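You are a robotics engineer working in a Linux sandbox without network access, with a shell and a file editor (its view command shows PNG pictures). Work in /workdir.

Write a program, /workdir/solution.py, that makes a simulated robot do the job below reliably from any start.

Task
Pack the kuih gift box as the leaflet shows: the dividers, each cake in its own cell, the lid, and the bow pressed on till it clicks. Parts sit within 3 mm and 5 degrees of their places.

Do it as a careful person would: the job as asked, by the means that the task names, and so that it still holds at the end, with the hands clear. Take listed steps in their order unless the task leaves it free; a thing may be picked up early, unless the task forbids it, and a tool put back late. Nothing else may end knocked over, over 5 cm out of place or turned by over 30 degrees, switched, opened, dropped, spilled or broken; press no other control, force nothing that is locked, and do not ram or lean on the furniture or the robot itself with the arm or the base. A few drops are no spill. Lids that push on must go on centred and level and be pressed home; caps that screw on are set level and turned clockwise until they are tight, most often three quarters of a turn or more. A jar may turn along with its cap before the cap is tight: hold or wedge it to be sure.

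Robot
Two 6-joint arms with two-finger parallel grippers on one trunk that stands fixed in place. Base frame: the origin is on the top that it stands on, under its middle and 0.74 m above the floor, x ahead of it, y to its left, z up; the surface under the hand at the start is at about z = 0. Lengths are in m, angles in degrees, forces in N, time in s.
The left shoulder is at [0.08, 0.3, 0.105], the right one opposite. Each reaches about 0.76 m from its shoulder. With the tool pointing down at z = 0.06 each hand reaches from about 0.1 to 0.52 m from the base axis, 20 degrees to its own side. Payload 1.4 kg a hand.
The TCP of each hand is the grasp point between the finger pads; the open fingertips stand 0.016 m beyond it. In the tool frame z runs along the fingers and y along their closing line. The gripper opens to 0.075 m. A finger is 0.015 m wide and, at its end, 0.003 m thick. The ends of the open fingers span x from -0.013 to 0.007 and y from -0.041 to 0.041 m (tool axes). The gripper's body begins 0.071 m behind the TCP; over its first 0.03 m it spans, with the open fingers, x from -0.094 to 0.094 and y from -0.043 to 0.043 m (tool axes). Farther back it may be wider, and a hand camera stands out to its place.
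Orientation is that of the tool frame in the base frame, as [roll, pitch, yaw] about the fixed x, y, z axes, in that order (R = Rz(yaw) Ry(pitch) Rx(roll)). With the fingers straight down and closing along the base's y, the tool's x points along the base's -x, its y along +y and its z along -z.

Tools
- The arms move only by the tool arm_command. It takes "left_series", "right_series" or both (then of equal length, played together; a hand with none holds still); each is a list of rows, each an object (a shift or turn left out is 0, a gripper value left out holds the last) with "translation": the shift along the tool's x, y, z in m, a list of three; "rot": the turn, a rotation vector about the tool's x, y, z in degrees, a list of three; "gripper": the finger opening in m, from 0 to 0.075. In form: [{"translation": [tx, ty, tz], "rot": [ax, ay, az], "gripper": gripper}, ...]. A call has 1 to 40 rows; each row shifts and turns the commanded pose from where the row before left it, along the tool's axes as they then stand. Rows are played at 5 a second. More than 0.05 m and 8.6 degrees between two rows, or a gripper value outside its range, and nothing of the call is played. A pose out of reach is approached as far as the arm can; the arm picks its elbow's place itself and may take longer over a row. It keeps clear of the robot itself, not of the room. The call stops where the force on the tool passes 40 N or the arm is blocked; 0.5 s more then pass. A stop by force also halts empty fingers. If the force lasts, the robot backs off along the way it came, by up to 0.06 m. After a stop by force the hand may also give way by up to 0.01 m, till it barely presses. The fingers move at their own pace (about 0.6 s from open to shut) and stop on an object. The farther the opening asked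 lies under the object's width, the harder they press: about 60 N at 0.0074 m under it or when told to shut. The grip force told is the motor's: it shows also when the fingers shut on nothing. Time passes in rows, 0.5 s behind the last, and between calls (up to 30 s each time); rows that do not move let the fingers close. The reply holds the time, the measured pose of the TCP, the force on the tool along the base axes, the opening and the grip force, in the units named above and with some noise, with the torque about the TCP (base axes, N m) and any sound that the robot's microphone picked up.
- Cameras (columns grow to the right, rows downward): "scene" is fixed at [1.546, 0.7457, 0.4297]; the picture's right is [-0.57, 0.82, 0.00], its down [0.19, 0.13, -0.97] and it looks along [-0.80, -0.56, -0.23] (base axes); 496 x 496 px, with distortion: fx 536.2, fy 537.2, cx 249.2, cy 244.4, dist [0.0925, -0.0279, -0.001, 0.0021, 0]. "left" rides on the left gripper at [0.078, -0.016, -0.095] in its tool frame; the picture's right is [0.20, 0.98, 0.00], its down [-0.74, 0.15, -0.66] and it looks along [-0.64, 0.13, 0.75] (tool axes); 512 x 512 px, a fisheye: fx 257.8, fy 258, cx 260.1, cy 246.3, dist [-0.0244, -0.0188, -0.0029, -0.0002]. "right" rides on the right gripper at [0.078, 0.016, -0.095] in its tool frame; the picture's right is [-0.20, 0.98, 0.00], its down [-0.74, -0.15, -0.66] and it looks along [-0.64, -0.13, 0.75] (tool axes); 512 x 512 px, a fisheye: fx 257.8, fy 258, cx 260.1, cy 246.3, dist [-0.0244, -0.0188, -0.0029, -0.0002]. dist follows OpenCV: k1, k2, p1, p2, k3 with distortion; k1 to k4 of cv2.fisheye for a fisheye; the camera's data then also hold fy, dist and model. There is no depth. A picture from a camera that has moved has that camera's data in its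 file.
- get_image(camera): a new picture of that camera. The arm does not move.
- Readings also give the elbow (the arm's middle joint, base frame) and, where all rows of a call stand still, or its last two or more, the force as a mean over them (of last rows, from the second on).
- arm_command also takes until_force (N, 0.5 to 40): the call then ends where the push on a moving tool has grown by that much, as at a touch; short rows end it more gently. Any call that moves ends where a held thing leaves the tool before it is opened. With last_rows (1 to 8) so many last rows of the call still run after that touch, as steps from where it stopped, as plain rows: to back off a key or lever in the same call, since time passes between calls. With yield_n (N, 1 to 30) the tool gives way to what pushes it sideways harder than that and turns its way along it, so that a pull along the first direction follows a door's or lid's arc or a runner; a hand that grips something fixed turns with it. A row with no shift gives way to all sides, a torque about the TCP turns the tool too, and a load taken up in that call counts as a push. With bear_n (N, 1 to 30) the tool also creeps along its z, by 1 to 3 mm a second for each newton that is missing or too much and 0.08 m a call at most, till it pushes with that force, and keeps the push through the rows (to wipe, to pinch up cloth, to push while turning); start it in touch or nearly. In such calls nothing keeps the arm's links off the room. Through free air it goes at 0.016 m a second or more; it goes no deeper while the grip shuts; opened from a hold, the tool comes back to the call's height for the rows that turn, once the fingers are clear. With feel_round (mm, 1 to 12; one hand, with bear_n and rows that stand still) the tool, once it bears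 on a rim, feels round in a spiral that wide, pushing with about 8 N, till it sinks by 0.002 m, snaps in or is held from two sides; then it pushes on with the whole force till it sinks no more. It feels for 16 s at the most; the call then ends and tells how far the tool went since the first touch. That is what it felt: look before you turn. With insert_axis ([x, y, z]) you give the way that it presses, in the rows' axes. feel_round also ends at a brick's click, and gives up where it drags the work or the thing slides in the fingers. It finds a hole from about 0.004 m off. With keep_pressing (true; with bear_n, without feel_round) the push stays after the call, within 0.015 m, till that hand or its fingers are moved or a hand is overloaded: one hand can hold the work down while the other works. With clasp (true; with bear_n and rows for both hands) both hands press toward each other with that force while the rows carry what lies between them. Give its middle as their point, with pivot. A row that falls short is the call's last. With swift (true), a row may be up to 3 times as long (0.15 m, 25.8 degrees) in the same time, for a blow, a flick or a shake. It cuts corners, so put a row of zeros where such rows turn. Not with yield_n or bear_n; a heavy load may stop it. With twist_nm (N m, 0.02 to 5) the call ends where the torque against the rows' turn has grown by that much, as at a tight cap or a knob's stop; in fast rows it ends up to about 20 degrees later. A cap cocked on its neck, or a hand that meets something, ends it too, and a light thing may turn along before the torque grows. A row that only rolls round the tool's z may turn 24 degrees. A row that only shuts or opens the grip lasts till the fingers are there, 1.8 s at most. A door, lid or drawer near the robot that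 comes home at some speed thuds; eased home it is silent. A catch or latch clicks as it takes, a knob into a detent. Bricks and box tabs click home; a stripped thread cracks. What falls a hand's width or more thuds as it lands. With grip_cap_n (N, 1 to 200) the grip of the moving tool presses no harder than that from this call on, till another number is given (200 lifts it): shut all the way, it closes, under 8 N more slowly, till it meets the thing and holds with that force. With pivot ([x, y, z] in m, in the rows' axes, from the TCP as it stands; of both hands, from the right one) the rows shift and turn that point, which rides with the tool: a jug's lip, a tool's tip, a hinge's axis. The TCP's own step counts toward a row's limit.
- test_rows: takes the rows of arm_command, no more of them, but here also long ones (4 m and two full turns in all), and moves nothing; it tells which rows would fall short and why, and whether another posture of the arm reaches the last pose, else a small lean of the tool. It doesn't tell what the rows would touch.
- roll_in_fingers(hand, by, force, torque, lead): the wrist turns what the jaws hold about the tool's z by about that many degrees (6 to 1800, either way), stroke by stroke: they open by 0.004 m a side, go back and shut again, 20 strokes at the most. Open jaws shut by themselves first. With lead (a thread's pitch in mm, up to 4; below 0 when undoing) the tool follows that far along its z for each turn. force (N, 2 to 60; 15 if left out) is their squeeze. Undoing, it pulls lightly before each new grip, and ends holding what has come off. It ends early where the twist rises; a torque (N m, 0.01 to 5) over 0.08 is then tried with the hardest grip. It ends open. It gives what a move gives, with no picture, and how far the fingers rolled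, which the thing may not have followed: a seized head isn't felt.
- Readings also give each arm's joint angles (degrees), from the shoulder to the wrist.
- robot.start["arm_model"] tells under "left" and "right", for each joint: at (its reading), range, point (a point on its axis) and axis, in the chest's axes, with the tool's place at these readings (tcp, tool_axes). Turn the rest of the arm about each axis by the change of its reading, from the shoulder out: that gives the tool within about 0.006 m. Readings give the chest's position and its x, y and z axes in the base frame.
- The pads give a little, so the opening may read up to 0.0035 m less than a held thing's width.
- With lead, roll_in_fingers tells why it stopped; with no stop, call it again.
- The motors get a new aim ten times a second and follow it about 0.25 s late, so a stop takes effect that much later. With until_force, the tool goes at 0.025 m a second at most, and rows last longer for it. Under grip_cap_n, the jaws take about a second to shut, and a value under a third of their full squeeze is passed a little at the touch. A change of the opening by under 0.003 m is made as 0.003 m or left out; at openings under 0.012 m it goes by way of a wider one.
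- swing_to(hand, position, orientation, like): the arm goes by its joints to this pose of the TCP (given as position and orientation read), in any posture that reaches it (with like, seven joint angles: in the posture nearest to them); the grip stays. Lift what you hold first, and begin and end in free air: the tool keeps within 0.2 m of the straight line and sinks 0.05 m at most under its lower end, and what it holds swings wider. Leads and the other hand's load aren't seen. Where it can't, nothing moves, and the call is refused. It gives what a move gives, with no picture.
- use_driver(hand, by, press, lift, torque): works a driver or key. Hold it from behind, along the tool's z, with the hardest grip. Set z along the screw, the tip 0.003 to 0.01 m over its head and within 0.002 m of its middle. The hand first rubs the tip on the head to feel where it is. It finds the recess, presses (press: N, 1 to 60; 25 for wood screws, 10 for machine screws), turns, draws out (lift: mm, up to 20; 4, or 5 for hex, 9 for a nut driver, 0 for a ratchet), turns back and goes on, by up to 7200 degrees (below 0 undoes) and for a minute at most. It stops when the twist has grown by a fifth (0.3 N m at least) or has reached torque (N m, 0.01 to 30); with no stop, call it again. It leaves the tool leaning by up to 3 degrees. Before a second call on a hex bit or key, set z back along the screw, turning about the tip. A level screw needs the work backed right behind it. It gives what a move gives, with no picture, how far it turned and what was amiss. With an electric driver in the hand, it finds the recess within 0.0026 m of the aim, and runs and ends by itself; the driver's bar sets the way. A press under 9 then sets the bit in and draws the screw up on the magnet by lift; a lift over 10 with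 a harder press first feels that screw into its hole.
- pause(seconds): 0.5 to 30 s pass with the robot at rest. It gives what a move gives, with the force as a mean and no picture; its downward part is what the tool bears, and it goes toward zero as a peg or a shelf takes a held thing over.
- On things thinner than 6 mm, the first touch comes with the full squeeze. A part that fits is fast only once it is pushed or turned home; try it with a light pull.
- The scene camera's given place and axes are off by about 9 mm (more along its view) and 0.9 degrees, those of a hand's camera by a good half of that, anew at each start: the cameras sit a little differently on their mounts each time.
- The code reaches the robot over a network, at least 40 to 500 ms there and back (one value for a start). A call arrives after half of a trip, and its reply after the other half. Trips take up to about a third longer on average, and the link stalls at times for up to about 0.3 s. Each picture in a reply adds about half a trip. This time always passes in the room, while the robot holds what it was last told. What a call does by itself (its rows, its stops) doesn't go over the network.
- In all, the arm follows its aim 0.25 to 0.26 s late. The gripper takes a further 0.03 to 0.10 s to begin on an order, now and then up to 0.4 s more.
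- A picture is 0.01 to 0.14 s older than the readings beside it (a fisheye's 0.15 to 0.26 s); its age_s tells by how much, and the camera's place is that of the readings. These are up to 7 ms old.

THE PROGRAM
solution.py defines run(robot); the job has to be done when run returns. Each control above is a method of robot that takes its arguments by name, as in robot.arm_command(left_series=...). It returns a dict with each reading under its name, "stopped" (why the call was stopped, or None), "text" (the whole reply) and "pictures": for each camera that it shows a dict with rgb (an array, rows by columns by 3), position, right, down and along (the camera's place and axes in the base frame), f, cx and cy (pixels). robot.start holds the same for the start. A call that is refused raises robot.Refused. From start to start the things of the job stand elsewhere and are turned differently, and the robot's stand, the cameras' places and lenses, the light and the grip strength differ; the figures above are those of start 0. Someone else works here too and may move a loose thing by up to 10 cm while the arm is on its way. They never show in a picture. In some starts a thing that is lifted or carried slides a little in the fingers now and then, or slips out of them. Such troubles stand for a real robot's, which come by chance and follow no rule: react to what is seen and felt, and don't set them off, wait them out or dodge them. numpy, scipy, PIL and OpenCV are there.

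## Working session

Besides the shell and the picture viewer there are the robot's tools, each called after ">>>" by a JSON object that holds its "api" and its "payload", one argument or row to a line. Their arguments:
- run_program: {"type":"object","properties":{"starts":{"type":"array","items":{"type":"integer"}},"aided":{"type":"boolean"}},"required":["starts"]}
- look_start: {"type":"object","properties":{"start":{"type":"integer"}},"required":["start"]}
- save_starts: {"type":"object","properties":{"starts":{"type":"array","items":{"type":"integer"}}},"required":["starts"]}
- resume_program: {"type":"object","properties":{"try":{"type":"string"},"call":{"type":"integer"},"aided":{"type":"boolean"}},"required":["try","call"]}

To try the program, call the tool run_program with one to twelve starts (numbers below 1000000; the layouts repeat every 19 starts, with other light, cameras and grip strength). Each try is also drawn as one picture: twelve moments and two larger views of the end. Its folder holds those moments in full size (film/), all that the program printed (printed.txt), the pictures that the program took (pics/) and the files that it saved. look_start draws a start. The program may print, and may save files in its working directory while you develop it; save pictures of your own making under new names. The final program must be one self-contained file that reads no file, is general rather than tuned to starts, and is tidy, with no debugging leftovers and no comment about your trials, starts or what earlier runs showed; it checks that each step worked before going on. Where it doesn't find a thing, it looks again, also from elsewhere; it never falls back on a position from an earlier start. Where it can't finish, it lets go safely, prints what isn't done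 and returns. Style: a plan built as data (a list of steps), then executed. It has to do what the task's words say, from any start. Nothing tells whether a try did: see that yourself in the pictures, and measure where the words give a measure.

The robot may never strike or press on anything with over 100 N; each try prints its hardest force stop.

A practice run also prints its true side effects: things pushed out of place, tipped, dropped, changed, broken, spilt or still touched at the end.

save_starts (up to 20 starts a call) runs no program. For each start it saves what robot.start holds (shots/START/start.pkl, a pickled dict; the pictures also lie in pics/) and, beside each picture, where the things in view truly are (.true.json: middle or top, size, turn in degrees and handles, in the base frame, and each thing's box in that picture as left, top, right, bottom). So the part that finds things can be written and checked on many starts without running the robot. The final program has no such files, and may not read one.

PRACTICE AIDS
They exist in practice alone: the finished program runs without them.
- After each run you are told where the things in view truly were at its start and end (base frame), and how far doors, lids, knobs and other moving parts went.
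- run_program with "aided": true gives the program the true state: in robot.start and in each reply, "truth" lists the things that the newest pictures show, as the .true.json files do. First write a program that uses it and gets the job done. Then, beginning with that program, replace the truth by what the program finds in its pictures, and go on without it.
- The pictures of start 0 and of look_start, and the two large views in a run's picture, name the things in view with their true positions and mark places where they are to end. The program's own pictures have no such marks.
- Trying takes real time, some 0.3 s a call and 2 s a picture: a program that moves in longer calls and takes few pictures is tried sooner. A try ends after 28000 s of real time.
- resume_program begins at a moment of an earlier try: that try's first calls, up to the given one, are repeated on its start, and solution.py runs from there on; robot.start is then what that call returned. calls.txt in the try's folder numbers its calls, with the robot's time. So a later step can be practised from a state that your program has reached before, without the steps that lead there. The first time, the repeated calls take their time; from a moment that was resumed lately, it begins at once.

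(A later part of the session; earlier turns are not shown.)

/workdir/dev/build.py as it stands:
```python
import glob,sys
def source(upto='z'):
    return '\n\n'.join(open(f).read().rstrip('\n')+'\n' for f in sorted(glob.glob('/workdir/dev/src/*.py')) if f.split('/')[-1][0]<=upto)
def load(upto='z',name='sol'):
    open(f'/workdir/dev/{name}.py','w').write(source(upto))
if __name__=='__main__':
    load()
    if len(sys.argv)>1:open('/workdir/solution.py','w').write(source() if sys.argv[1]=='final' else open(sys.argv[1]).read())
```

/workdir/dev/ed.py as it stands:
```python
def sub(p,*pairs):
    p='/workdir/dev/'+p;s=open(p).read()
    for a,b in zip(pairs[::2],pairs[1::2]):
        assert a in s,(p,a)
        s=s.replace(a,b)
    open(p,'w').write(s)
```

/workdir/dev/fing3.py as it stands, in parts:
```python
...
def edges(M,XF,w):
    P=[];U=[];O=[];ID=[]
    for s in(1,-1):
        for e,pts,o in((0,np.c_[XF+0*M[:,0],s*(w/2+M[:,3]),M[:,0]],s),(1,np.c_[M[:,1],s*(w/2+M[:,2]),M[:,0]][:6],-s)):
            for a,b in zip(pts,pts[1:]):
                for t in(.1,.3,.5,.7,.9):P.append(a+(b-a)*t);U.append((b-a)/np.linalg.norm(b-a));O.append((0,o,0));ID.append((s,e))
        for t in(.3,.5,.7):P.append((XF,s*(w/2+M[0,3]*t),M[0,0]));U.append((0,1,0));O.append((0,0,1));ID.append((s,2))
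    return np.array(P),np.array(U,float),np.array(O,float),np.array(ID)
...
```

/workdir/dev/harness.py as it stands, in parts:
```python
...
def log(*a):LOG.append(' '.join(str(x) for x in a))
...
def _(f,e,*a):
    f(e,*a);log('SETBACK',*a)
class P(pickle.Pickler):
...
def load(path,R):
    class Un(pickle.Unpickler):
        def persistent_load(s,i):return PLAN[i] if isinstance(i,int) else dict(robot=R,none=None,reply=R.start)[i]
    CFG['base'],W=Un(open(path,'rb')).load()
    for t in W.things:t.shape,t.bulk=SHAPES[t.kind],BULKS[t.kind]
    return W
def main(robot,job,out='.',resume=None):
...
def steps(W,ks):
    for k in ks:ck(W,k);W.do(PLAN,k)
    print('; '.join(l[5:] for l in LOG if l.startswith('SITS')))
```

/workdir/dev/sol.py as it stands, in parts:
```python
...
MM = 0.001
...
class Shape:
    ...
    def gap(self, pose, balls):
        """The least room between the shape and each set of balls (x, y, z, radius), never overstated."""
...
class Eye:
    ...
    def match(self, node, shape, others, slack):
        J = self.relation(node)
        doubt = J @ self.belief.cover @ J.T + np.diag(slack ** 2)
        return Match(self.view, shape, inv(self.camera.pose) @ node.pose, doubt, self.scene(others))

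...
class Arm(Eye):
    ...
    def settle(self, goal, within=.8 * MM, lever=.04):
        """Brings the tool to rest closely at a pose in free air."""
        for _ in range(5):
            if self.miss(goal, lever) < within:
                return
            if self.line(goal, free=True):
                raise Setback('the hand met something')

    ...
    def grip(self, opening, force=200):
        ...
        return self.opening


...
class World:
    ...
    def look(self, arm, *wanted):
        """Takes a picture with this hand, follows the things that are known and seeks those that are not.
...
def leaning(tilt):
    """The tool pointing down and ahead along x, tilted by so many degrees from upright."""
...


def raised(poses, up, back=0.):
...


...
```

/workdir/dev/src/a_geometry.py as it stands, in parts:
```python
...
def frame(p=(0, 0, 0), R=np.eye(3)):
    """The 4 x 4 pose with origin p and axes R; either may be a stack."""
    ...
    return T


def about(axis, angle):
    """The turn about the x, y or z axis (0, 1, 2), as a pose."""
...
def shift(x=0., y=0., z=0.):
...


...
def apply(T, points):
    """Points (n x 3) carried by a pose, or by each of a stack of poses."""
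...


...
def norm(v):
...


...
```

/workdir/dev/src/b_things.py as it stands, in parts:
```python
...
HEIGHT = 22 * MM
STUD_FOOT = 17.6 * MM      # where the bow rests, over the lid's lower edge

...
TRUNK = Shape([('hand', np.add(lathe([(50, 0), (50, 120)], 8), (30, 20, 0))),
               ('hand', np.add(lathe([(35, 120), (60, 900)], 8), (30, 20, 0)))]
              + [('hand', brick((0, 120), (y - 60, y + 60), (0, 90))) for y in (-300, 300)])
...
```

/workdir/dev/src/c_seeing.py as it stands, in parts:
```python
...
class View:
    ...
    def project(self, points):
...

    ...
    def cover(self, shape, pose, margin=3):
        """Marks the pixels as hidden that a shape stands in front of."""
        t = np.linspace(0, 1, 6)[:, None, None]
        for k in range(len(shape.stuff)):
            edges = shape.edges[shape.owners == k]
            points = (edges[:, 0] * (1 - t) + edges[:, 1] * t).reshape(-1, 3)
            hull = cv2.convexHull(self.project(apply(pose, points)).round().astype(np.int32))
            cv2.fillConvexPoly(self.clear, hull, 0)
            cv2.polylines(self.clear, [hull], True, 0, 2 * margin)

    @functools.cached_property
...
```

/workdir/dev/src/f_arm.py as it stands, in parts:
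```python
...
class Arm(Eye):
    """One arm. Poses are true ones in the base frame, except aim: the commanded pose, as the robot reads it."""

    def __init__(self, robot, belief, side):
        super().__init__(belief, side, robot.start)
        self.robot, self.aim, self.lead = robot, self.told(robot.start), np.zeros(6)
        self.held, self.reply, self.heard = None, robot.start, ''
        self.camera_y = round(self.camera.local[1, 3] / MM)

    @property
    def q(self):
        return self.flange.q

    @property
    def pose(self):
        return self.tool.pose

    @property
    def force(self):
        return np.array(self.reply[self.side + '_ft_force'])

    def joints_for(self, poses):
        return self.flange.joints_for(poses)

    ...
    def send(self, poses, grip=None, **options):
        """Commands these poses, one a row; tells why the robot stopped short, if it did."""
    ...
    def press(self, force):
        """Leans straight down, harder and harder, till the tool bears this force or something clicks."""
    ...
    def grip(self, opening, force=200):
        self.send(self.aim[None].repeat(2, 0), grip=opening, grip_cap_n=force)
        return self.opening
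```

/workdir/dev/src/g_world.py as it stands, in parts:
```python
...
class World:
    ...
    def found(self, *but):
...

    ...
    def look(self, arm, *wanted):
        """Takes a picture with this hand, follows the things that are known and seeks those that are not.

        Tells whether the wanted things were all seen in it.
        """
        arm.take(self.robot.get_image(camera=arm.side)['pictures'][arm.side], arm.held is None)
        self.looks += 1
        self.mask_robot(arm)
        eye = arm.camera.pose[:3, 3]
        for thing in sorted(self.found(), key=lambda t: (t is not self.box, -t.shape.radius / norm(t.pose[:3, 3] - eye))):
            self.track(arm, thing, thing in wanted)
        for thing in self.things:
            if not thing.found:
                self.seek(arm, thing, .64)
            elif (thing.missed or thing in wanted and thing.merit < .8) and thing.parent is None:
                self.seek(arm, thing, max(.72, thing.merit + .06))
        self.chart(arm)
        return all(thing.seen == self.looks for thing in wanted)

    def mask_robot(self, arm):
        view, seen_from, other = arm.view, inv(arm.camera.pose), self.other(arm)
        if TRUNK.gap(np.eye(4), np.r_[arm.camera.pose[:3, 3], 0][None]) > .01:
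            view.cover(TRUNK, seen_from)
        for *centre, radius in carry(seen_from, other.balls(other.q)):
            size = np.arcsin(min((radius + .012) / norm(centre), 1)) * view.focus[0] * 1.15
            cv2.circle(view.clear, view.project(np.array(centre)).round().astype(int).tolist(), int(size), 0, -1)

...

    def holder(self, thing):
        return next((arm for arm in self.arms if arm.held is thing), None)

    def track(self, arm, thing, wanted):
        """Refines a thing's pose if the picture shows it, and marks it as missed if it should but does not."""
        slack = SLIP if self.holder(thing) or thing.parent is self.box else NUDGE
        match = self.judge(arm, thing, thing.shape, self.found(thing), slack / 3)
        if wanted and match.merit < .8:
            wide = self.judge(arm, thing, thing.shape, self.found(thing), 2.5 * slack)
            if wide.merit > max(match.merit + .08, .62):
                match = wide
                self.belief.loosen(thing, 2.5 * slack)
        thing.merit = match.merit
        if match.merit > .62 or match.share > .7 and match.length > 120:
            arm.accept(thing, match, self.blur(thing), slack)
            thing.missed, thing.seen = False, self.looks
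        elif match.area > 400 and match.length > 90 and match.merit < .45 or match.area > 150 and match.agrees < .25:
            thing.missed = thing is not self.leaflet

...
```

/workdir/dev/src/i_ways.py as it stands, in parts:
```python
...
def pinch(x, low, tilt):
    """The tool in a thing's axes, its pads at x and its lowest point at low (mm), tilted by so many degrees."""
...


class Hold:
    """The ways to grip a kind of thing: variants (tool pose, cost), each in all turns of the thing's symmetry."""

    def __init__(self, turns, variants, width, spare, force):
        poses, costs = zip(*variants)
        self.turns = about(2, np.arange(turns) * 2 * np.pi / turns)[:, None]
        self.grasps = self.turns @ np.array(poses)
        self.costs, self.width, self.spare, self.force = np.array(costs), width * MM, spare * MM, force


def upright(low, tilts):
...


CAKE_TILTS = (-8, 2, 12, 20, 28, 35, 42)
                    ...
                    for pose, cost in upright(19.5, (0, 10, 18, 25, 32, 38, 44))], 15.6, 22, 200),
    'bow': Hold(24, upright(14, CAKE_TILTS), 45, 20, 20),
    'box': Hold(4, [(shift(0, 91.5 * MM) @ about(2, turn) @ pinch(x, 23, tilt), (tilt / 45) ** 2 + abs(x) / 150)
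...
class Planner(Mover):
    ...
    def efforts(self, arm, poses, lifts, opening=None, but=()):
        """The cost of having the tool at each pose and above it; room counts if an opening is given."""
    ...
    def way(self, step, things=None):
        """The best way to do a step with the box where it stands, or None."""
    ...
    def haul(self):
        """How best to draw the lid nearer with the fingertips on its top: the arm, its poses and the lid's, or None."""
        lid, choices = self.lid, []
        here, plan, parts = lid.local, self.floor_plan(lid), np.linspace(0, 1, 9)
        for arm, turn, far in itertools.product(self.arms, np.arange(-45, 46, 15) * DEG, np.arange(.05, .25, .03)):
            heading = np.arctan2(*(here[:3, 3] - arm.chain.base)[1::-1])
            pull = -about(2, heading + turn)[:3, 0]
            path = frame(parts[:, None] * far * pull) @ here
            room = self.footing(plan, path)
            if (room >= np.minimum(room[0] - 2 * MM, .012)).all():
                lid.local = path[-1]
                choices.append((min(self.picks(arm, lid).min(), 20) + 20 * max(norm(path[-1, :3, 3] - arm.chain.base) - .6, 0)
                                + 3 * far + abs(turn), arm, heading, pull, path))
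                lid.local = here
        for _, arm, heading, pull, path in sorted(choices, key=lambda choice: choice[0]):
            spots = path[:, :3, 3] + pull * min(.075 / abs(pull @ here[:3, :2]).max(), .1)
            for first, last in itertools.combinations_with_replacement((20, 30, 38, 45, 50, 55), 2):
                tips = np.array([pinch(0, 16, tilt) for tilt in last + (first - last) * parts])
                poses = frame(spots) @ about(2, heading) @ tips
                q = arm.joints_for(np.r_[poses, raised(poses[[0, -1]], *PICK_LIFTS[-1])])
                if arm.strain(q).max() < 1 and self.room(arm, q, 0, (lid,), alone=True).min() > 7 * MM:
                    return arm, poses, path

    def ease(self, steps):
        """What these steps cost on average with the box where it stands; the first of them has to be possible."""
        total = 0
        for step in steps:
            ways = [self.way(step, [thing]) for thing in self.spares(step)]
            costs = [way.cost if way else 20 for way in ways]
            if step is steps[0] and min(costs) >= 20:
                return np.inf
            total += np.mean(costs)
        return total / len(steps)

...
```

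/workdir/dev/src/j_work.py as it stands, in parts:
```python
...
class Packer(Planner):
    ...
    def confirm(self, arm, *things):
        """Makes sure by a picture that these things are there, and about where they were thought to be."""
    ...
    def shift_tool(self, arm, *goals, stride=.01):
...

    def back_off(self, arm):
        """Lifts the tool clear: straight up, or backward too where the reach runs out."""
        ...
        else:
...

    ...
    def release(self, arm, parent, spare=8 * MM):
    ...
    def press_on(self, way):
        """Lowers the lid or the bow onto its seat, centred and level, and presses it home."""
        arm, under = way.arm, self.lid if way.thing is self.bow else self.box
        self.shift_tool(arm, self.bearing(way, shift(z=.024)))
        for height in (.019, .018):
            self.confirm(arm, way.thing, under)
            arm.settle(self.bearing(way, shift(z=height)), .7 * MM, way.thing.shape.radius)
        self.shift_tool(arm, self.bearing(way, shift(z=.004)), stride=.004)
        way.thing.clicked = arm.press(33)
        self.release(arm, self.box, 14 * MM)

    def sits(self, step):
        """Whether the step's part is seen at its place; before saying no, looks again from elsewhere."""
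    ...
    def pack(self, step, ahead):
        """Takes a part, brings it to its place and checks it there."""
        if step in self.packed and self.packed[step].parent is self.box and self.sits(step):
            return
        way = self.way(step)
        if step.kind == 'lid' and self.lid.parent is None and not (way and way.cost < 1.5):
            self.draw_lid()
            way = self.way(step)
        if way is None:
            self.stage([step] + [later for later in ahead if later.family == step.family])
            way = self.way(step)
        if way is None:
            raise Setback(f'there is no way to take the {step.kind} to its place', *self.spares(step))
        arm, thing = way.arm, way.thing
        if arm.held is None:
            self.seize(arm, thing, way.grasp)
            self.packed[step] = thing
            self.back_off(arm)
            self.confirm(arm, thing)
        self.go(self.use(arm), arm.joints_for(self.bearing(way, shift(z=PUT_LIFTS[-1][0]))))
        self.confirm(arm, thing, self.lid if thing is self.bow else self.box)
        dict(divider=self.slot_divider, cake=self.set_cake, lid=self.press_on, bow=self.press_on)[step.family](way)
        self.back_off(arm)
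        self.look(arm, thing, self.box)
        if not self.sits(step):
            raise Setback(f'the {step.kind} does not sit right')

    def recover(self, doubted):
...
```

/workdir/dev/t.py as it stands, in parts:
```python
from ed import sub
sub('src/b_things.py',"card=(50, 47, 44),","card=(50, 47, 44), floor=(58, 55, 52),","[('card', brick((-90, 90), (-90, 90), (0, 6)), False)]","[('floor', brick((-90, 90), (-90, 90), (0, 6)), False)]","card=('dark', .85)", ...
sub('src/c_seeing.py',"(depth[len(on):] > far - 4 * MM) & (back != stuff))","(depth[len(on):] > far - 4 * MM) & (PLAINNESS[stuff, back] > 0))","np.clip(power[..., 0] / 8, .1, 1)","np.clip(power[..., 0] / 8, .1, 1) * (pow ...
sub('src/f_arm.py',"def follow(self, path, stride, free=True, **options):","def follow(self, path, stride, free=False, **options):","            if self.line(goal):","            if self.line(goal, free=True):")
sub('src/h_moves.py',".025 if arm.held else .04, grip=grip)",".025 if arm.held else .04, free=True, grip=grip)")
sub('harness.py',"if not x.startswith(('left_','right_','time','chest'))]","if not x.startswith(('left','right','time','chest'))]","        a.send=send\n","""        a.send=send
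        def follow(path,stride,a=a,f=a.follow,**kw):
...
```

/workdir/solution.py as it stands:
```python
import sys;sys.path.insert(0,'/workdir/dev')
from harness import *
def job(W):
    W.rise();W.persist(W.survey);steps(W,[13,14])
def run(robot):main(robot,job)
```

View /workdir/dev/v.png

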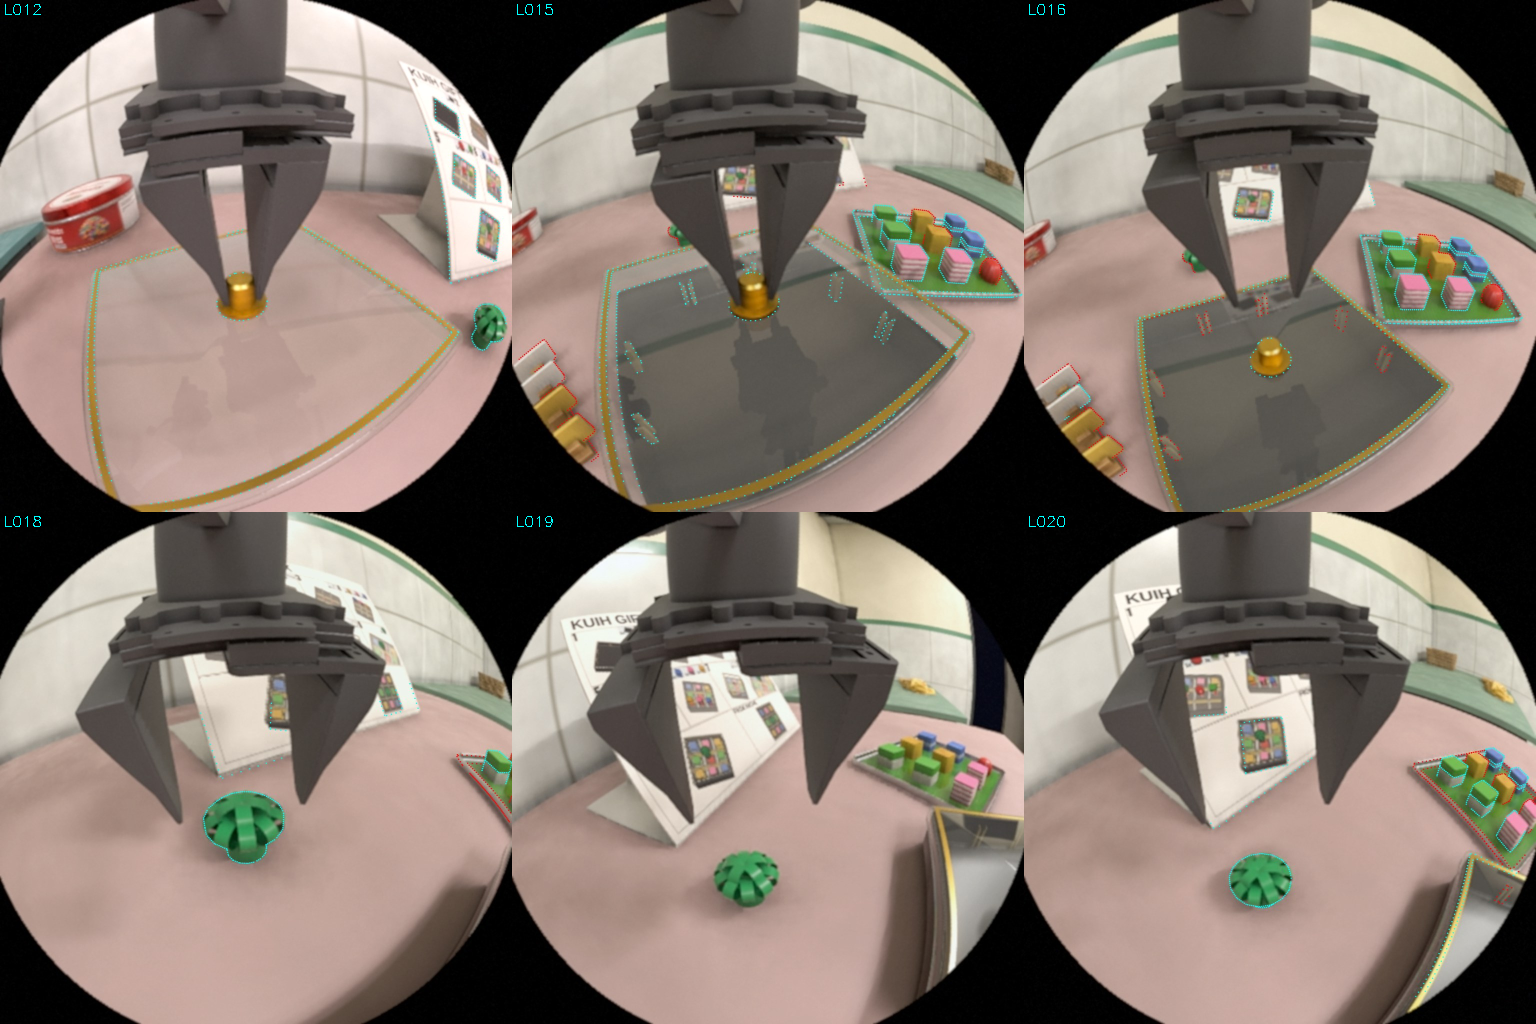

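```bash
cd /workdir/dev; python3 - <<'E'
from ed import sub
sub('src/c_seeing.py','''        t = np.linspace(0, 1, 6)[:, None, None]
''','''        t = np.linspace(0, 1, 16)[:, None, None]
''','''            points = (edges[:, 0] * (1 - t) + edges[:, 1] * t).reshape(-1, 3)
            hull = cv2.convexHull(self.project(apply(pose, points)).round().astype(np.int32))
            cv2.fillConvexPoly(self.clear, hull, 0)
            cv2.polylines(self.clear, [hull], True, 0, 2 * margin)
''','''            points = apply(pose, (edges[:, 0] * (1 - t) + edges[:, 1] * t).reshape(-1, 3))
            points = points[points[:, 2] > .05 * norm(points)]
            if len(points):
                hull = cv2.convexHull(self.project(points).round().astype(np.int32))
                cv2.fillConvexPoly(self.clear, hull, 0)
                cv2.polylines(self.clear, [hull], True, 0, 2 * margin)
''')
sub('src/g_world.py','''        if TRUNK.gap(np.eye(4), np.r_[arm.camera.pose[:3, 3], 0][None]) > .01:
            view.cover(TRUNK, seen_from)
''','''        view.cover(TRUNK, seen_from)
''',
"match.share > .7 and match.length > 120:","match.share > .45 + 30 / (match.length + 1):",
'''        for thing in sorted(self.found(), key=lambda t: (t is not self.box, -t.shape.radius / norm(t.pose[:3, 3] - eye))):
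            self.track(arm, thing, thing in wanted)
        for thing in self.things:
''','''        things = [thing for thing in self.things if not self.covered(thing)]
        for thing in sorted(things, key=lambda t: (t is not self.box, -t.shape.radius / norm(t.pose[:3, 3] - eye))):
            if thing.found:
                self.track(arm, thing, thing in wanted)
        for thing in things:
''',
'''    def holder(self''','''    def covered(self, thing):
        return self.lid.parent is self.box and self.box in (thing, thing.parent) and thing not in (self.lid, self.bow)

    def holder(self''')
sub('src/f_arm.py','''        self.send(self.aim[None].repeat(2, 0), grip=opening, grip_cap_n=force)
        return self.opening''','''        """Moves the fingers till they rest, pressing with no more than this force; tells their opening."""
        for _ in range(5):
            before = self.opening
            self.send(self.aim[None].repeat(2, 0), grip=opening, grip_cap_n=force)
            if min(abs(self.opening - before), abs(self.opening - opening) / 4) < .4 * MM or self.squeeze > 35:
                break
        return self.opening''',
'''    def joints_for(self''','''    @property
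    def squeeze(self):
        return self.reply[self.side + '_grip_force']

    def joints_for(self''')
sub('src/i_ways.py',"upright(14, CAKE_TILTS), 45, 20, 20)","upright(12, CAKE_TILTS), 28, 30, 30)")
sub('src/k_plan.py',"24 * MM","LID_SEAT")
sub('src/b_things.py',"STUD_FOOT = ","LID_SEAT = 26 * MM         # the lid's lower edge when it is on\nSTUD_FOOT = ")
sub('src/j_work.py',"way.thing.clicked = arm.press(33)","way.thing.clicked = arm.press(36 if way.thing is self.bow else 15)")
sub('harness.py',"log('SETBACK',*a)","log('SETBACK',a[0])")
E
cat > x3.py <<'E'
import sys;sys.path.insert(0,'/workdir/dev')
from harness import *
def job(W):
    steps(W,[14])
def run(robot):main(robot,job,resume='015_start2/ck_14.pkl')
E
python3 build.py x3.py
```

```text
(no output)
```

>>> {"api": "resume_program", "payload": {
  "try": "015_start2",
  "call": 54
}}

```text
start 2: the program ran to its end; ended at 137 s after 32 calls; force stops 0; side effects: kuih bow broken; kuih bow is still touched; picture: runs/016_start2/film.png
truly, at the start (base frame, m): gift box middle [0.315, -0.266, 0.019], turned -40.0 degrees; yellow divider middle [0.115, -0.179, 0.017], turned -11.0 degrees; yellow divider middle [0.121, -0.148, 0.017], turned -11.0 degrees; white divider middle [0.127, -0.117, 0.017], turned -11.0 degrees; white divider middle [0.133, -0.085, 0.017], turned -11.0 degrees; yellow tapioca cake middle [0.552, -0.418, 0.018], turned -82.0 degrees; pink layer cake middle [0.473, -0.369, 0.018], turned -75.0 degrees; blue rice cake middle [0.567, -0.482, 0.018], turned -79.0 degrees; green rice cake middle [0.537, -0.354, 0.018], turned -72.0 degrees; red bean cake middle [0.503, -0.497, 0.017], turned -76.0 degrees; green rice cake middle [0.601, -0.339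, 0.018], turned -80.0 degrees; blue rice cake middle [0.632, -0.467, 0.018], turned -73.0 degrees; pink layer cake middle [0.488, -0.433, 0.018], turned -77.0 degrees; yellow tapioca cake middle [0.617, -0.403, 0.018], turned -81.0 degrees; clear lid middle [0.317, 0.087, 0.016], turned 71.0 degrees; ribbon bow middle [0.456, -0.083, 0.018], turned 63.0 degrees
truly, at the end (base frame, m): gift box middle [0.315, -0.266, 0.019], turned -40.0 degrees; yellow divider middle [0.115, -0.179, 0.017], turned -11.0 degrees; yellow divider middle [0.121, -0.148, 0.017], turned -11.0 degrees; white divider middle [0.127, -0.117, 0.017], turned -11.0 degrees; white divider middle [0.133, -0.085, 0.017], turned -11.0 degrees; yellow tapioca cake middle [0.552, -0.418, 0.018], turned -82.0 degrees; pink layer cake middle [0.473, -0.369, 0.018], turned -75.0 degrees; blue rice cake middle [0.567, -0.482, 0.018], turned -79.0 degrees; green rice cake middle [0.537, -0.354, 0.018], turned -72.0 degrees; red bean cake middle [0.503, -0.497, 0.017], turned -76.0 degrees; green rice cake middle [0.601, -0.339, 0.018], turned -80.0 degrees; blue rice cake middle [0.632, -0.467, 0.018], turned -73.0 degrees; pink layer cake middle [0.488, -0.433, 0.018], turned -77.0 degrees; yellow tapioca cake middle [0.617, -0.403, 0.018], turned -81.0 degrees; clear lid middle [0.316, -0.266, 0.042], turned 50.0 degrees; ribbon bow middle [0.317, -0.267, 0.112], turned 53.0 degrees
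Setback: the bow is not seen
Setback: the bow is not seen
Setback: the bow is not seen
Setback: the bow is not seen
Setback: the bow is not seen
Setback: the bow is not seen
Setback: the bow is not seen
", line 62, in main
    try:job(W)
        ~~~^^^
  File "solution.py", line 4, in job
    steps(W,[14])
    ~~~~~^^^^^^^^
  File "/workdir/dev/harness.py", line 85, in steps
    for k in ks:ck(W,k);W.do(PLAN,k)
                        ~~~~^^^^^^^^
  File "/workdir/dev/sol.py", line 1748, in do
    self.persist(self.pack, step, ahead)
    ~~~~~~~~~~~~^^^^^^^^^^^^^^^^^^^^^^^^
  File "/workdir/dev/sol.py", line 1742, in persist
    raise Setback('too many setbacks')
sol.Setback: too many setbacks

real 46s cpu 6s looks 25 calls 86
```

```bash
cd /workdir/dev; R=../runs/016_start2; head -20 $R/log.txt | cut -c1-170; python3 - <<'E'
import pickle,cv2,numpy as np
st,log=pickle.load(open('../runs/016_start2/rec.pkl','rb'))
P=[list(r['pictures'].values())[0]['rgb'][::-1,::-1,::-1] for n,k,r in log if n=='get_image']
cv2.imwrite('v.png',np.hstack([cv2.resize(P[i][200:400,150:350],None,fx=2.5,fy=2.5,interpolation=cv2.INTER_CUBIC) for i in(1,2,3)]))
E
```

```text
CK 14 54
WAY bow right 0.7 tilt 20 at [ 1.   3.8 27.5]
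  55 t99 r 10 p [450.8 -88.9  84.3] lag [-1.1 -0.4 -4.4] F [-1.3 -1.6  0.1] w58.0 g0.0   miss [1.9 1.5 2.7] 0.5
look 17 right bow:97/204/3009/115 MISSED box,tray 
  57 t102 r 7 p [455.9 -84.3  45.4] lag [-1.  -0.2 -6.3] F [-0.5 -0.3 -0.2] w58.0 g0.1   miss [0.6 0.6 3.2] 0.4
look 18 right bow:98/240/4172/114 MISSED box,tray 
  59 t104 r 4 p [456.3 -83.8  30.4] lag [-0.5 -0.3 -6.2] F [1.  0.1 0.7] w58.0 g0.1   miss [0.1 0.5 3.1] 0.4
  60 t105 r 3 p [456.1 -83.8  27.4] lag [ 0.8 -0.1 -2.3] F [-2.3 -0.3 -0.2] w58.0 g0.0   miss [ 0.4 -0.6  0.1] 0.1
  61 t107 r 2 p [457.  -84.4  27.3] lag [-0.   0.3 -2.2] F [-6.9 -3.3  0.8] w30.9 g13.1  
  62 t108 r 2 p [457.2 -84.   28. ] lag [ 0.4 -1.2 -2.9] F [4.1 2.5 0.7] w24.4 g26.9  
  63 t110 r 2 p [457.7 -84.7  28. ] lag [-0.7  0.6 -2.9] F [6.8 3.8 0.7] w22.9 g25.9  
  64 t111 r 2 p [457.6 -84.7  27.8] lag [-0.  -0.5 -2.7] F [0.1 0.  0.3] w22.3 g26.5  
  65 t112 r 2 p [457.6 -84.7  27.8] lag [-0.  -0.5 -2.7] F [ 0.1 -0.2 -0.2] w22.3 g25.4  
  66 t114 r 8 p [457.7 -84.7  77.3] lag [-0.3 -0.2  3.7] F [ 0.2  0.1 -0.6] w22.2 g25.9   miss [ 0.8 -1.1 -0.5] 0.3
look 19 right bow:30/172/2977/81 MISSED box,bow inhand [   6.8    1.1   27.3 -132.3 -100.7   23.6]
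SETBACK the bow is not seen
  68 t116 r 2 p [457.8 -84.6  77. ] lag [-0.1 -0.6  3.8] F [ 0.9 -0.1 -0.1] w22.2 g25.1  
WAY bow right 0.3 tilt 20 at [-0.2  3.2 28. ]
  69 t120 r 14 p [ 316.1 -269.5  120.9] lag [-0.1  0.8 -0.4] F [ 0.7 -0.2  0.2] w22.2 g25.3   miss [-1.3 -1.1  1. ] 0.3
look 20 right bow:25/166/3071/74 lid:95/1433/3392/140 MISSED box,bow inhand [   6.8    1.1   27.3 -132.3 -100.7   23.6]
```

View /workdir/dev/v.png

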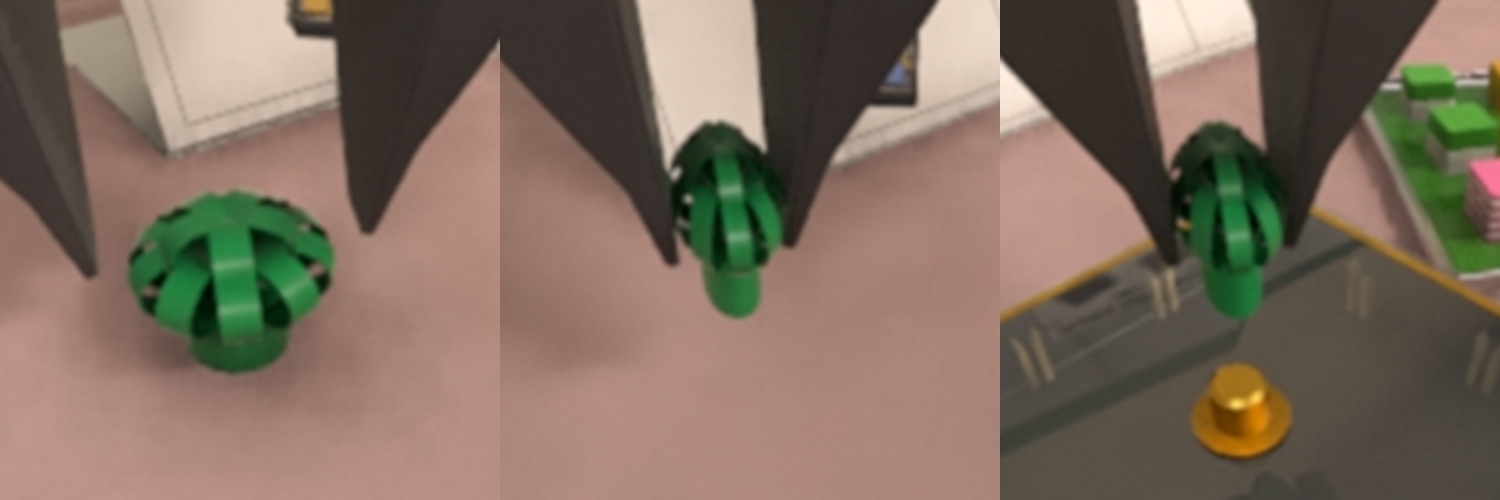

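```bash
cd /workdir/dev
python3 - <<'E'
from ed import sub
sub('src/i_ways.py',"upright(12, CAKE_TILTS), 28, 30, 30)","upright(13, CAKE_TILTS), 44, 18, 3)",
'''class Hold:''','''def fingertip(tilt):
    """The tool, tilted by so many degrees, with the end of its shut fingers at the origin."""
    return leaning(tilt) @ shift(-np.minimum(3 + np.asarray(tilt) / 3, 6.5) * MM, 0, -14.5 * MM)


class Hold:''',
'''            spots = path[:, :3, 3] + pull * min(.075 / abs(pull @ here[:3, :2]).max(), .1)
''','''            spots = path[:, :3, 3] + pull * min(.078 / abs(pull @ here[:3, :2]).max(), .1) + [0, 0, LID_TOP]
''',
'''                tips = np.array([pinch(0, 16, tilt) for tilt in last + (first - last) * parts])
                poses = frame(spots) @ about(2, heading) @ tips
''','''                poses = frame(spots) @ about(2, heading) @ fingertip(last + (first - last) * parts)
''',
'''    def ease(self''','''    def poke(self, point):
        """The best arm and tool pose to press on a point from above."""
        tilts, choices = np.arange(0, 50, 5), []
        for arm in self.arms:
            poses = frame(point) @ about(2, np.arctan2(*(point - arm.chain.base)[1::-1])) @ fingertip(tilts)
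            costs = self.efforts(arm, poses, ((-.01, 0), (.04, 0))) + tilts / 30 + norm(arm.pose[:3, 3] - point)
            choices.append((costs.min(), arm, poses[costs.argmin()]))
        return min(choices, key=lambda choice: choice[0])[1:]

    def ease(self''')
sub('src/b_things.py',"STUD_FOOT = ","LID_TOP = 16 * MM\nSTUD_FOOT = ")
sub('src/j_work.py','''        """Lowers the lid or the bow onto its seat, centred and level, and presses it home."""''','''        """Lowers the lid or the bow onto its seat, centred and level; the lid is pressed home as it is held."""''',
'''        way.thing.clicked = arm.press(36 if way.thing is self.bow else 15)
        self.release(arm, self.box, 14 * MM)
''','''        arm.press(15 if way.thing is self.lid else 2)
        self.release(arm, self.box, 14 * MM)

    def click_bow(self):
        """Presses on the bow's top with the shut fingertips till it clicks."""
        top = lambda: apply(self.bow.pose, [(0, 0, self.bow.shape.high[2])])[0]
        arm, pose = self.poke(top())
        self.go(self.use(arm), arm.joints_for(raised(pose, .03)))
        arm.grip(0, 20)
        self.confirm(arm, self.bow, self.lid)
        pose = frame(top() - (pose @ [.003, 0, .0145, 0])[:3], pose[:3, :3])
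        arm.settle(raised(pose, .005))
        self.shift_tool(arm, pose)
        self.clicked = arm.press(37)
        self.back_off(arm)
        self.look(arm, self.bow, self.lid)
''',
'''        self.look(arm, thing, self.box)
        if not self.sits(step):''','''        self.look(arm, thing, self.box)
        if thing is self.bow:
            self.click_bow()
        if not self.sits(step):''')
E
python3 build.py x3.py
```

```text
(no output)
```

>>> {"api": "resume_program", "payload": {
  "try": "015_start2",
  "call": 54
}}

```text
start 2: the program ran to its end; ended at 222 s after 89 calls; force stops 0; side effects: none; picture: runs/017_start2/film.png
truly, at the start (base frame, m): gift box middle [0.315, -0.266, 0.019], turned -40.0 degrees; yellow divider middle [0.115, -0.179, 0.017], turned -11.0 degrees; yellow divider middle [0.121, -0.148, 0.017], turned -11.0 degrees; white divider middle [0.127, -0.117, 0.017], turned -11.0 degrees; white divider middle [0.133, -0.085, 0.017], turned -11.0 degrees; yellow tapioca cake middle [0.552, -0.418, 0.018], turned -82.0 degrees; pink layer cake middle [0.473, -0.369, 0.018], turned -75.0 degrees; blue rice cake middle [0.567, -0.482, 0.018], turned -79.0 degrees; green rice cake middle [0.537, -0.354, 0.018], turned -72.0 degrees; red bean cake middle [0.503, -0.497, 0.017], turned -76.0 degrees; green rice cake middle [0.601, -0.339, 0.018], turned -80.0 degrees; blue rice cake middle [0.632, -0.467, 0.018], turned -73.0 degrees; pink layer cake middle [0.488, -0.433, 0.018], turned -77.0 degrees; yellow tapioca cake middle [0.617, -0.403, 0.018], turned -81.0 degrees; clear lid middle [0.317, 0.087, 0.016], turned 71.0 degrees; ribbon bow middle [0.456, -0.083, 0.018], turned 63.0 degrees
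truly, at the end (base frame, m): gift box middle [0.315, -0.266, 0.019], turned -40.0 degrees; yellow divider middle [0.115, -0.179, 0.017], turned -11.0 degrees; yellow divider middle [0.121, -0.148, 0.017], turned -11.0 degrees; white divider middle [0.127, -0.117, 0.017], turned -11.0 degrees; white divider middle [0.133, -0.085, 0.017], turned -11.0 degrees; yellow tapioca cake middle [0.552, -0.418, 0.018], turned -82.0 degrees; pink layer cake middle [0.473, -0.369, 0.018], turned -75.0 degrees; blue rice cake middle [0.567, -0.482, 0.018], turned -79.0 degrees; green rice cake middle [0.537, -0.354, 0.018], turned -72.0 degrees; red bean cake middle [0.503, -0.497, 0.017], turned -76.0 degrees; green rice cake middle [0.601, -0.339, 0.018], turned -80.0 degrees; blue rice cake middle [0.632, -0.467, 0.018], turned -73.0 degrees; pink layer cake middle [0.488, -0.433, 0.018], turned -77.0 degrees; yellow tapioca cake middle [0.617, -0.403, 0.018], turned -81.0 degrees; clear lid middle [0.316, -0.266, 0.042], turned 50.0 degrees; ribbon bow middle [0.457, -0.082, 0.018], turned 68.0 degrees
Setback: the grip on the bow is amiss
Setback: the grip on the bow is amiss
Setback: the grip on the bow is amiss
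Setback: the grip on the bow is amiss
Setback: the grip on the bow is amiss
Setback: the grip on the bow is amiss
Setback: the grip on the bow is amiss
", line 62, in main
    try:job(W)
        ~~~^^^
  File "solution.py", line 4, in job
    steps(W,[14])
    ~~~~~^^^^^^^^
  File "/workdir/dev/harness.py", line 85, in steps
    for k in ks:ck(W,k);W.do(PLAN,k)
                        ~~~~^^^^^^^^
  File "/workdir/dev/sol.py", line 1778, in do
    self.persist(self.pack, step, ahead)
    ~~~~~~~~~~~~^^^^^^^^^^^^^^^^^^^^^^^^
  File "/workdir/dev/sol.py", line 1772, in persist
    raise Setback('too many setbacks')
sol.Setback: too many setbacks

real 105s cpu 7s looks 36 calls 143
```

```bash
cd /workdir/dev; R=../runs/017_start2; head -60 $R/log.txt | cut -c1-170
```

```text
CK 14 54
WAY bow right 0.5 tilt 20 at [ 1.   3.8 28.5]
  55 t99 r 10 p [450.3 -89.7  84.6] lag [-0.6  0.4 -3.7] F [-2.  -2.  -0.4] w61.9 g0.0   miss [1.4 0.7 2. ] 0.6
look 17 right bow:99/202/2975/116 MISSED box 
  57 t102 r 7 p [456.4 -83.8  47.1] lag [-1.5 -0.6 -7.1] F [0.8 0.6 0.3] w61.9 g0.1   miss [1.  1.1 3.9] 0.4
look 18 right bow:99/240/4164/115 MISSED box 
  59 t104 r 4 p [455.8 -83.8  30.6] lag [-0.1 -0.2 -5.4] F [1.4 0.5 0.6] w61.9 g0.1   miss [-0.5  0.5  2.2] 0.4
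  60 t105 r 3 p [456.2 -84.3  29.4] lag [ 0.1 -0.3 -4.1] F [-1.5  0.   0.2] w61.9 g0.0   miss [-0.1 -0.2  1. ] 0.2
  61 t107 r 2 p [456.1 -84.   27.4] lag [-0.2  0.1 -1.7] F [-1.8 -1.2  2.5] w40.5 g1.8  
  62 t108 r 2 p [456.1 -84.   27.5] lag [-0.2 -0.  -1.8] F [0.  0.3 0.8] w36.7 g2.3  
  63 t109 r 2 p [456.1 -84.   27.6] lag [-0.2 -0.  -1.9] F [-0.4  0.5  0.4] w36.7 g2.6  
  64 t110 r 2 p [456.1 -84.   27.5] lag [-0.1 -0.1 -1.8] F [-0.8  0.1  1. ] w61.6 g0.1  
SETBACK the grip on the bow is amiss
  65 t112 r 8 p [455.8 -84.2  76.1] lag [ 0.5 -0.6  4.5] F [-0.1 -0.5 -1.7] w61.6 g0.1   miss [ 0.  -0.6 -1.4] 0.2
  66 t115 r 9 p [446.7 -93.   99. ] lag [-1.5  0.1  1.7] F [1.1 0.8 0. ] w61.6 g0.0   miss [ 0.1 -0.3  0. ] 0.4
look 19 right bow:91/198/2734/114 MISSED box 
WAY bow right 0.5 tilt 20 at [ 1.   3.8 28.5]
  68 t118 r 9 p [447.8 -87.3  82.4] lag [ 0.2 -1.  -3.1] F [-1.6 -0.7 -0.6] w61.6 g0.0   miss [0.1 0.6 0. ] 0.2
look 20 right bow:98/202/2966/116 MISSED box 
  70 t121 r 7 p [456.  -84.   45.3] lag [-0.5 -1.3 -5.3] F [-1.6 -0.4  0.3] w61.6 g0.0   miss [0.7 0.7 2.2] 0.2
look 21 right bow:97/240/4177/114 MISSED box 
  72 t122 r 4 p [457.  -84.1  29.7] lag [-0.9 -0.4 -4.5] F [0.  0.5 0.7] w61.6 g0.1   miss [ 0.8 -0.   1.4] 0.2
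  73 t124 r 3 p [456.9 -84.3  28.8] lag [-0.4 -0.1 -1.8] F [ 0.4 -0.4  0.2] w61.6 g0.0   miss [-0.   0.9  0.5] 0.1
  74 t126 r 2 p [456.7 -83.6  28.7] lag [-0.5 -0.1 -1.5] F [ 0.4 -0.3  0.3] w40.2 g2.2  
  75 t127 r 2 p [456.7 -83.6  28.8] lag [-0.5 -0.1 -1.6] F [0.3 0.3 0.5] w36.3 g2.1  
  76 t128 r 2 p [456.7 -83.6  28.8] lag [-0.5 -0.1 -1.6] F [0.6 0.3 1.3] w36.3 g2.2  
  77 t129 r 2 p [456.7 -83.7  28.7] lag [-0.5  0.  -1.5] F [ 1.3 -0.1  0.9] w62.2 g0.0  
SETBACK the grip on the bow is amiss
  78 t131 r 8 p [456.6 -83.2  79. ] lag [ 0.  -0.8  2.8] F [-6.  -4.2 -3.2] w62.2 g0.0   miss [-0.2  0.8  0.3] 0.3
  79 t134 r 9 p [428.6 -96.3  95.6] lag [-0.4  1.6  1.3] F [-3.3 -2.8 -2.1] w62.2 g0.0   miss [ 0.3 -1.1  0.8] 0.3
look 22 right bow:96/190/2464/114 MISSED box 
WAY bow right 0.5 tilt 20 at [ 1.   3.8 28.5]
  81 t137 r 9 p [448.3 -87.9  81.9] lag [-0.9 -0.6 -1.5] F [-1.6 -0.9 -0.8] w62.2 g0.2   miss [ 0.8 -0.1 -0.6] 0.3
look 23 right bow:99/202/2979/116 MISSED box 
  83 t140 r 7 p [455.9 -84.1  44. ] lag [-0.7 -0.8 -3.9] F [4.2 0.9 0.9] w62.2 g0.1   miss [0.6 0.4 0.8] 0.3
look 24 right bow:98/244/4232/114 MISSED box 
  85 t142 r 4 p [457.  -84.3  28.6] lag [-1.   0.1 -3.3] F [ 0.7 -0.5  0.9] w62.2 g0.1   miss [0.5 0.2 0.2] 0.3
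  86 t144 r 2 p [457.  -84.5  25.9] lag [-1.1  0.6 -0.6] F [-0.2 -0.6  0.7] w40.8 g1.7  
  87 t145 r 2 p [457.  -84.5  26.4] lag [-1.   0.6 -1.1] F [-0.3  0.3  0.2] w37.0 g2.0  
  88 t146 r 2 p [457.  -84.5  26.3] lag [-1.   0.6 -1. ] F [0.3 1.2 0.5] w37.0 g1.8  
  89 t147 r 2 p [457.  -84.5  26.3] lag [-1.   0.5 -1. ] F [0.  0.2 0. ] w61.9 g0.0  
SETBACK the grip on the bow is amiss
  90 t149 r 8 p [456.1 -84.5  75.3] lag [ 0.9 -0.3  4.1] F [ 0.   0.2 -1.5] w61.9 g0.1   miss [-0.8 -0.1 -1. ] 0.1
  91 t151 l 4 p [256.9 299.6 328.2] lag [-0.3  1.5 -0.1] F [0.1 1.5 1.3] w15.0 g0.0   miss [-0.2 -1.5  1.2] 0.3
  92 t153 r 7 p [457.5 -99.7 113.8] lag [ 0.6 -0.1 -2.1] F [-2.1 -1.2 -0.4] w61.9 g0.0   miss [-0.6 -0.5  0.1] 0.3
look 25 right bow:87/186/2346/115 MISSED box 
WAY bow right 0.5 tilt 20 at [ 1.   3.8 28.5]
  94 t155 r 7 p [449.2 -89.   83.8] lag [-0.5 -0.1  0.9] F [1.5 1.2 0.9] w61.9 g0.0   miss [0.6 0.8 1.1] 0.5
look 26 right bow:98/200/2941/115 MISSED box 
  96 t158 r 7 p [454.9 -84.6  43.9] lag [ 0.1  0.5 -3.9] F [-3.7 -2.1  0.5] w61.9 g0.0   miss [-0.5 -0.   0.8] 0.2
look 27 right bow:97/246/4159/113 MISSED box 
  98 t160 r 4 p [456.  -83.6  27.1] lag [-0.1 -0.2 -1.9] F [0.3 0.3 0.8] w61.9 g0.1   miss [-0.4  0.5 -1.2] 0.2
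  99 t162 r 2 p [456.7 -83.   27.3] lag [-1.  -0.7 -2.5] F [2.6 1.  0.6] w39.6 g3.0  
  100 t163 r 2 p [456.2 -83.2  27.1] lag [-0.6 -0.4 -2.3] F [-0.4 -0.7  0.2] w35.7 g2.2  
  101 t164 r 2 p [456.2 -83.2  27.1] lag [-0.6 -0.4 -2.3] F [-0.9 -0.7 -0.1] w35.7 g2.7  
  102 t166 r 2 p [455.8 -83.5  26.5] lag [-0.1 -0.2 -1.7] F [-1.1 -0.3 -0.5] w61.6 g0.0  
SETBACK the grip on the bow is amiss
  103 t168 r 8 p [455.2 -83.6  74.6] lag [0.3 0.3 5. ] F [-0.3 -0.6 -1.3] w61.6 g0.2   miss [-0.2 -0.7 -1.9] 0.2
  104 t169 r 3 p [457.6 -95.1 114.8] lag [-0.9 -1.1 -3.3] F [-2.2 -2.4  0.5] w61.6 g0.0   miss [0.9 0.4 1.2] 0.2
look 28 right bow:84/192/2404/113 MISSED box 
```

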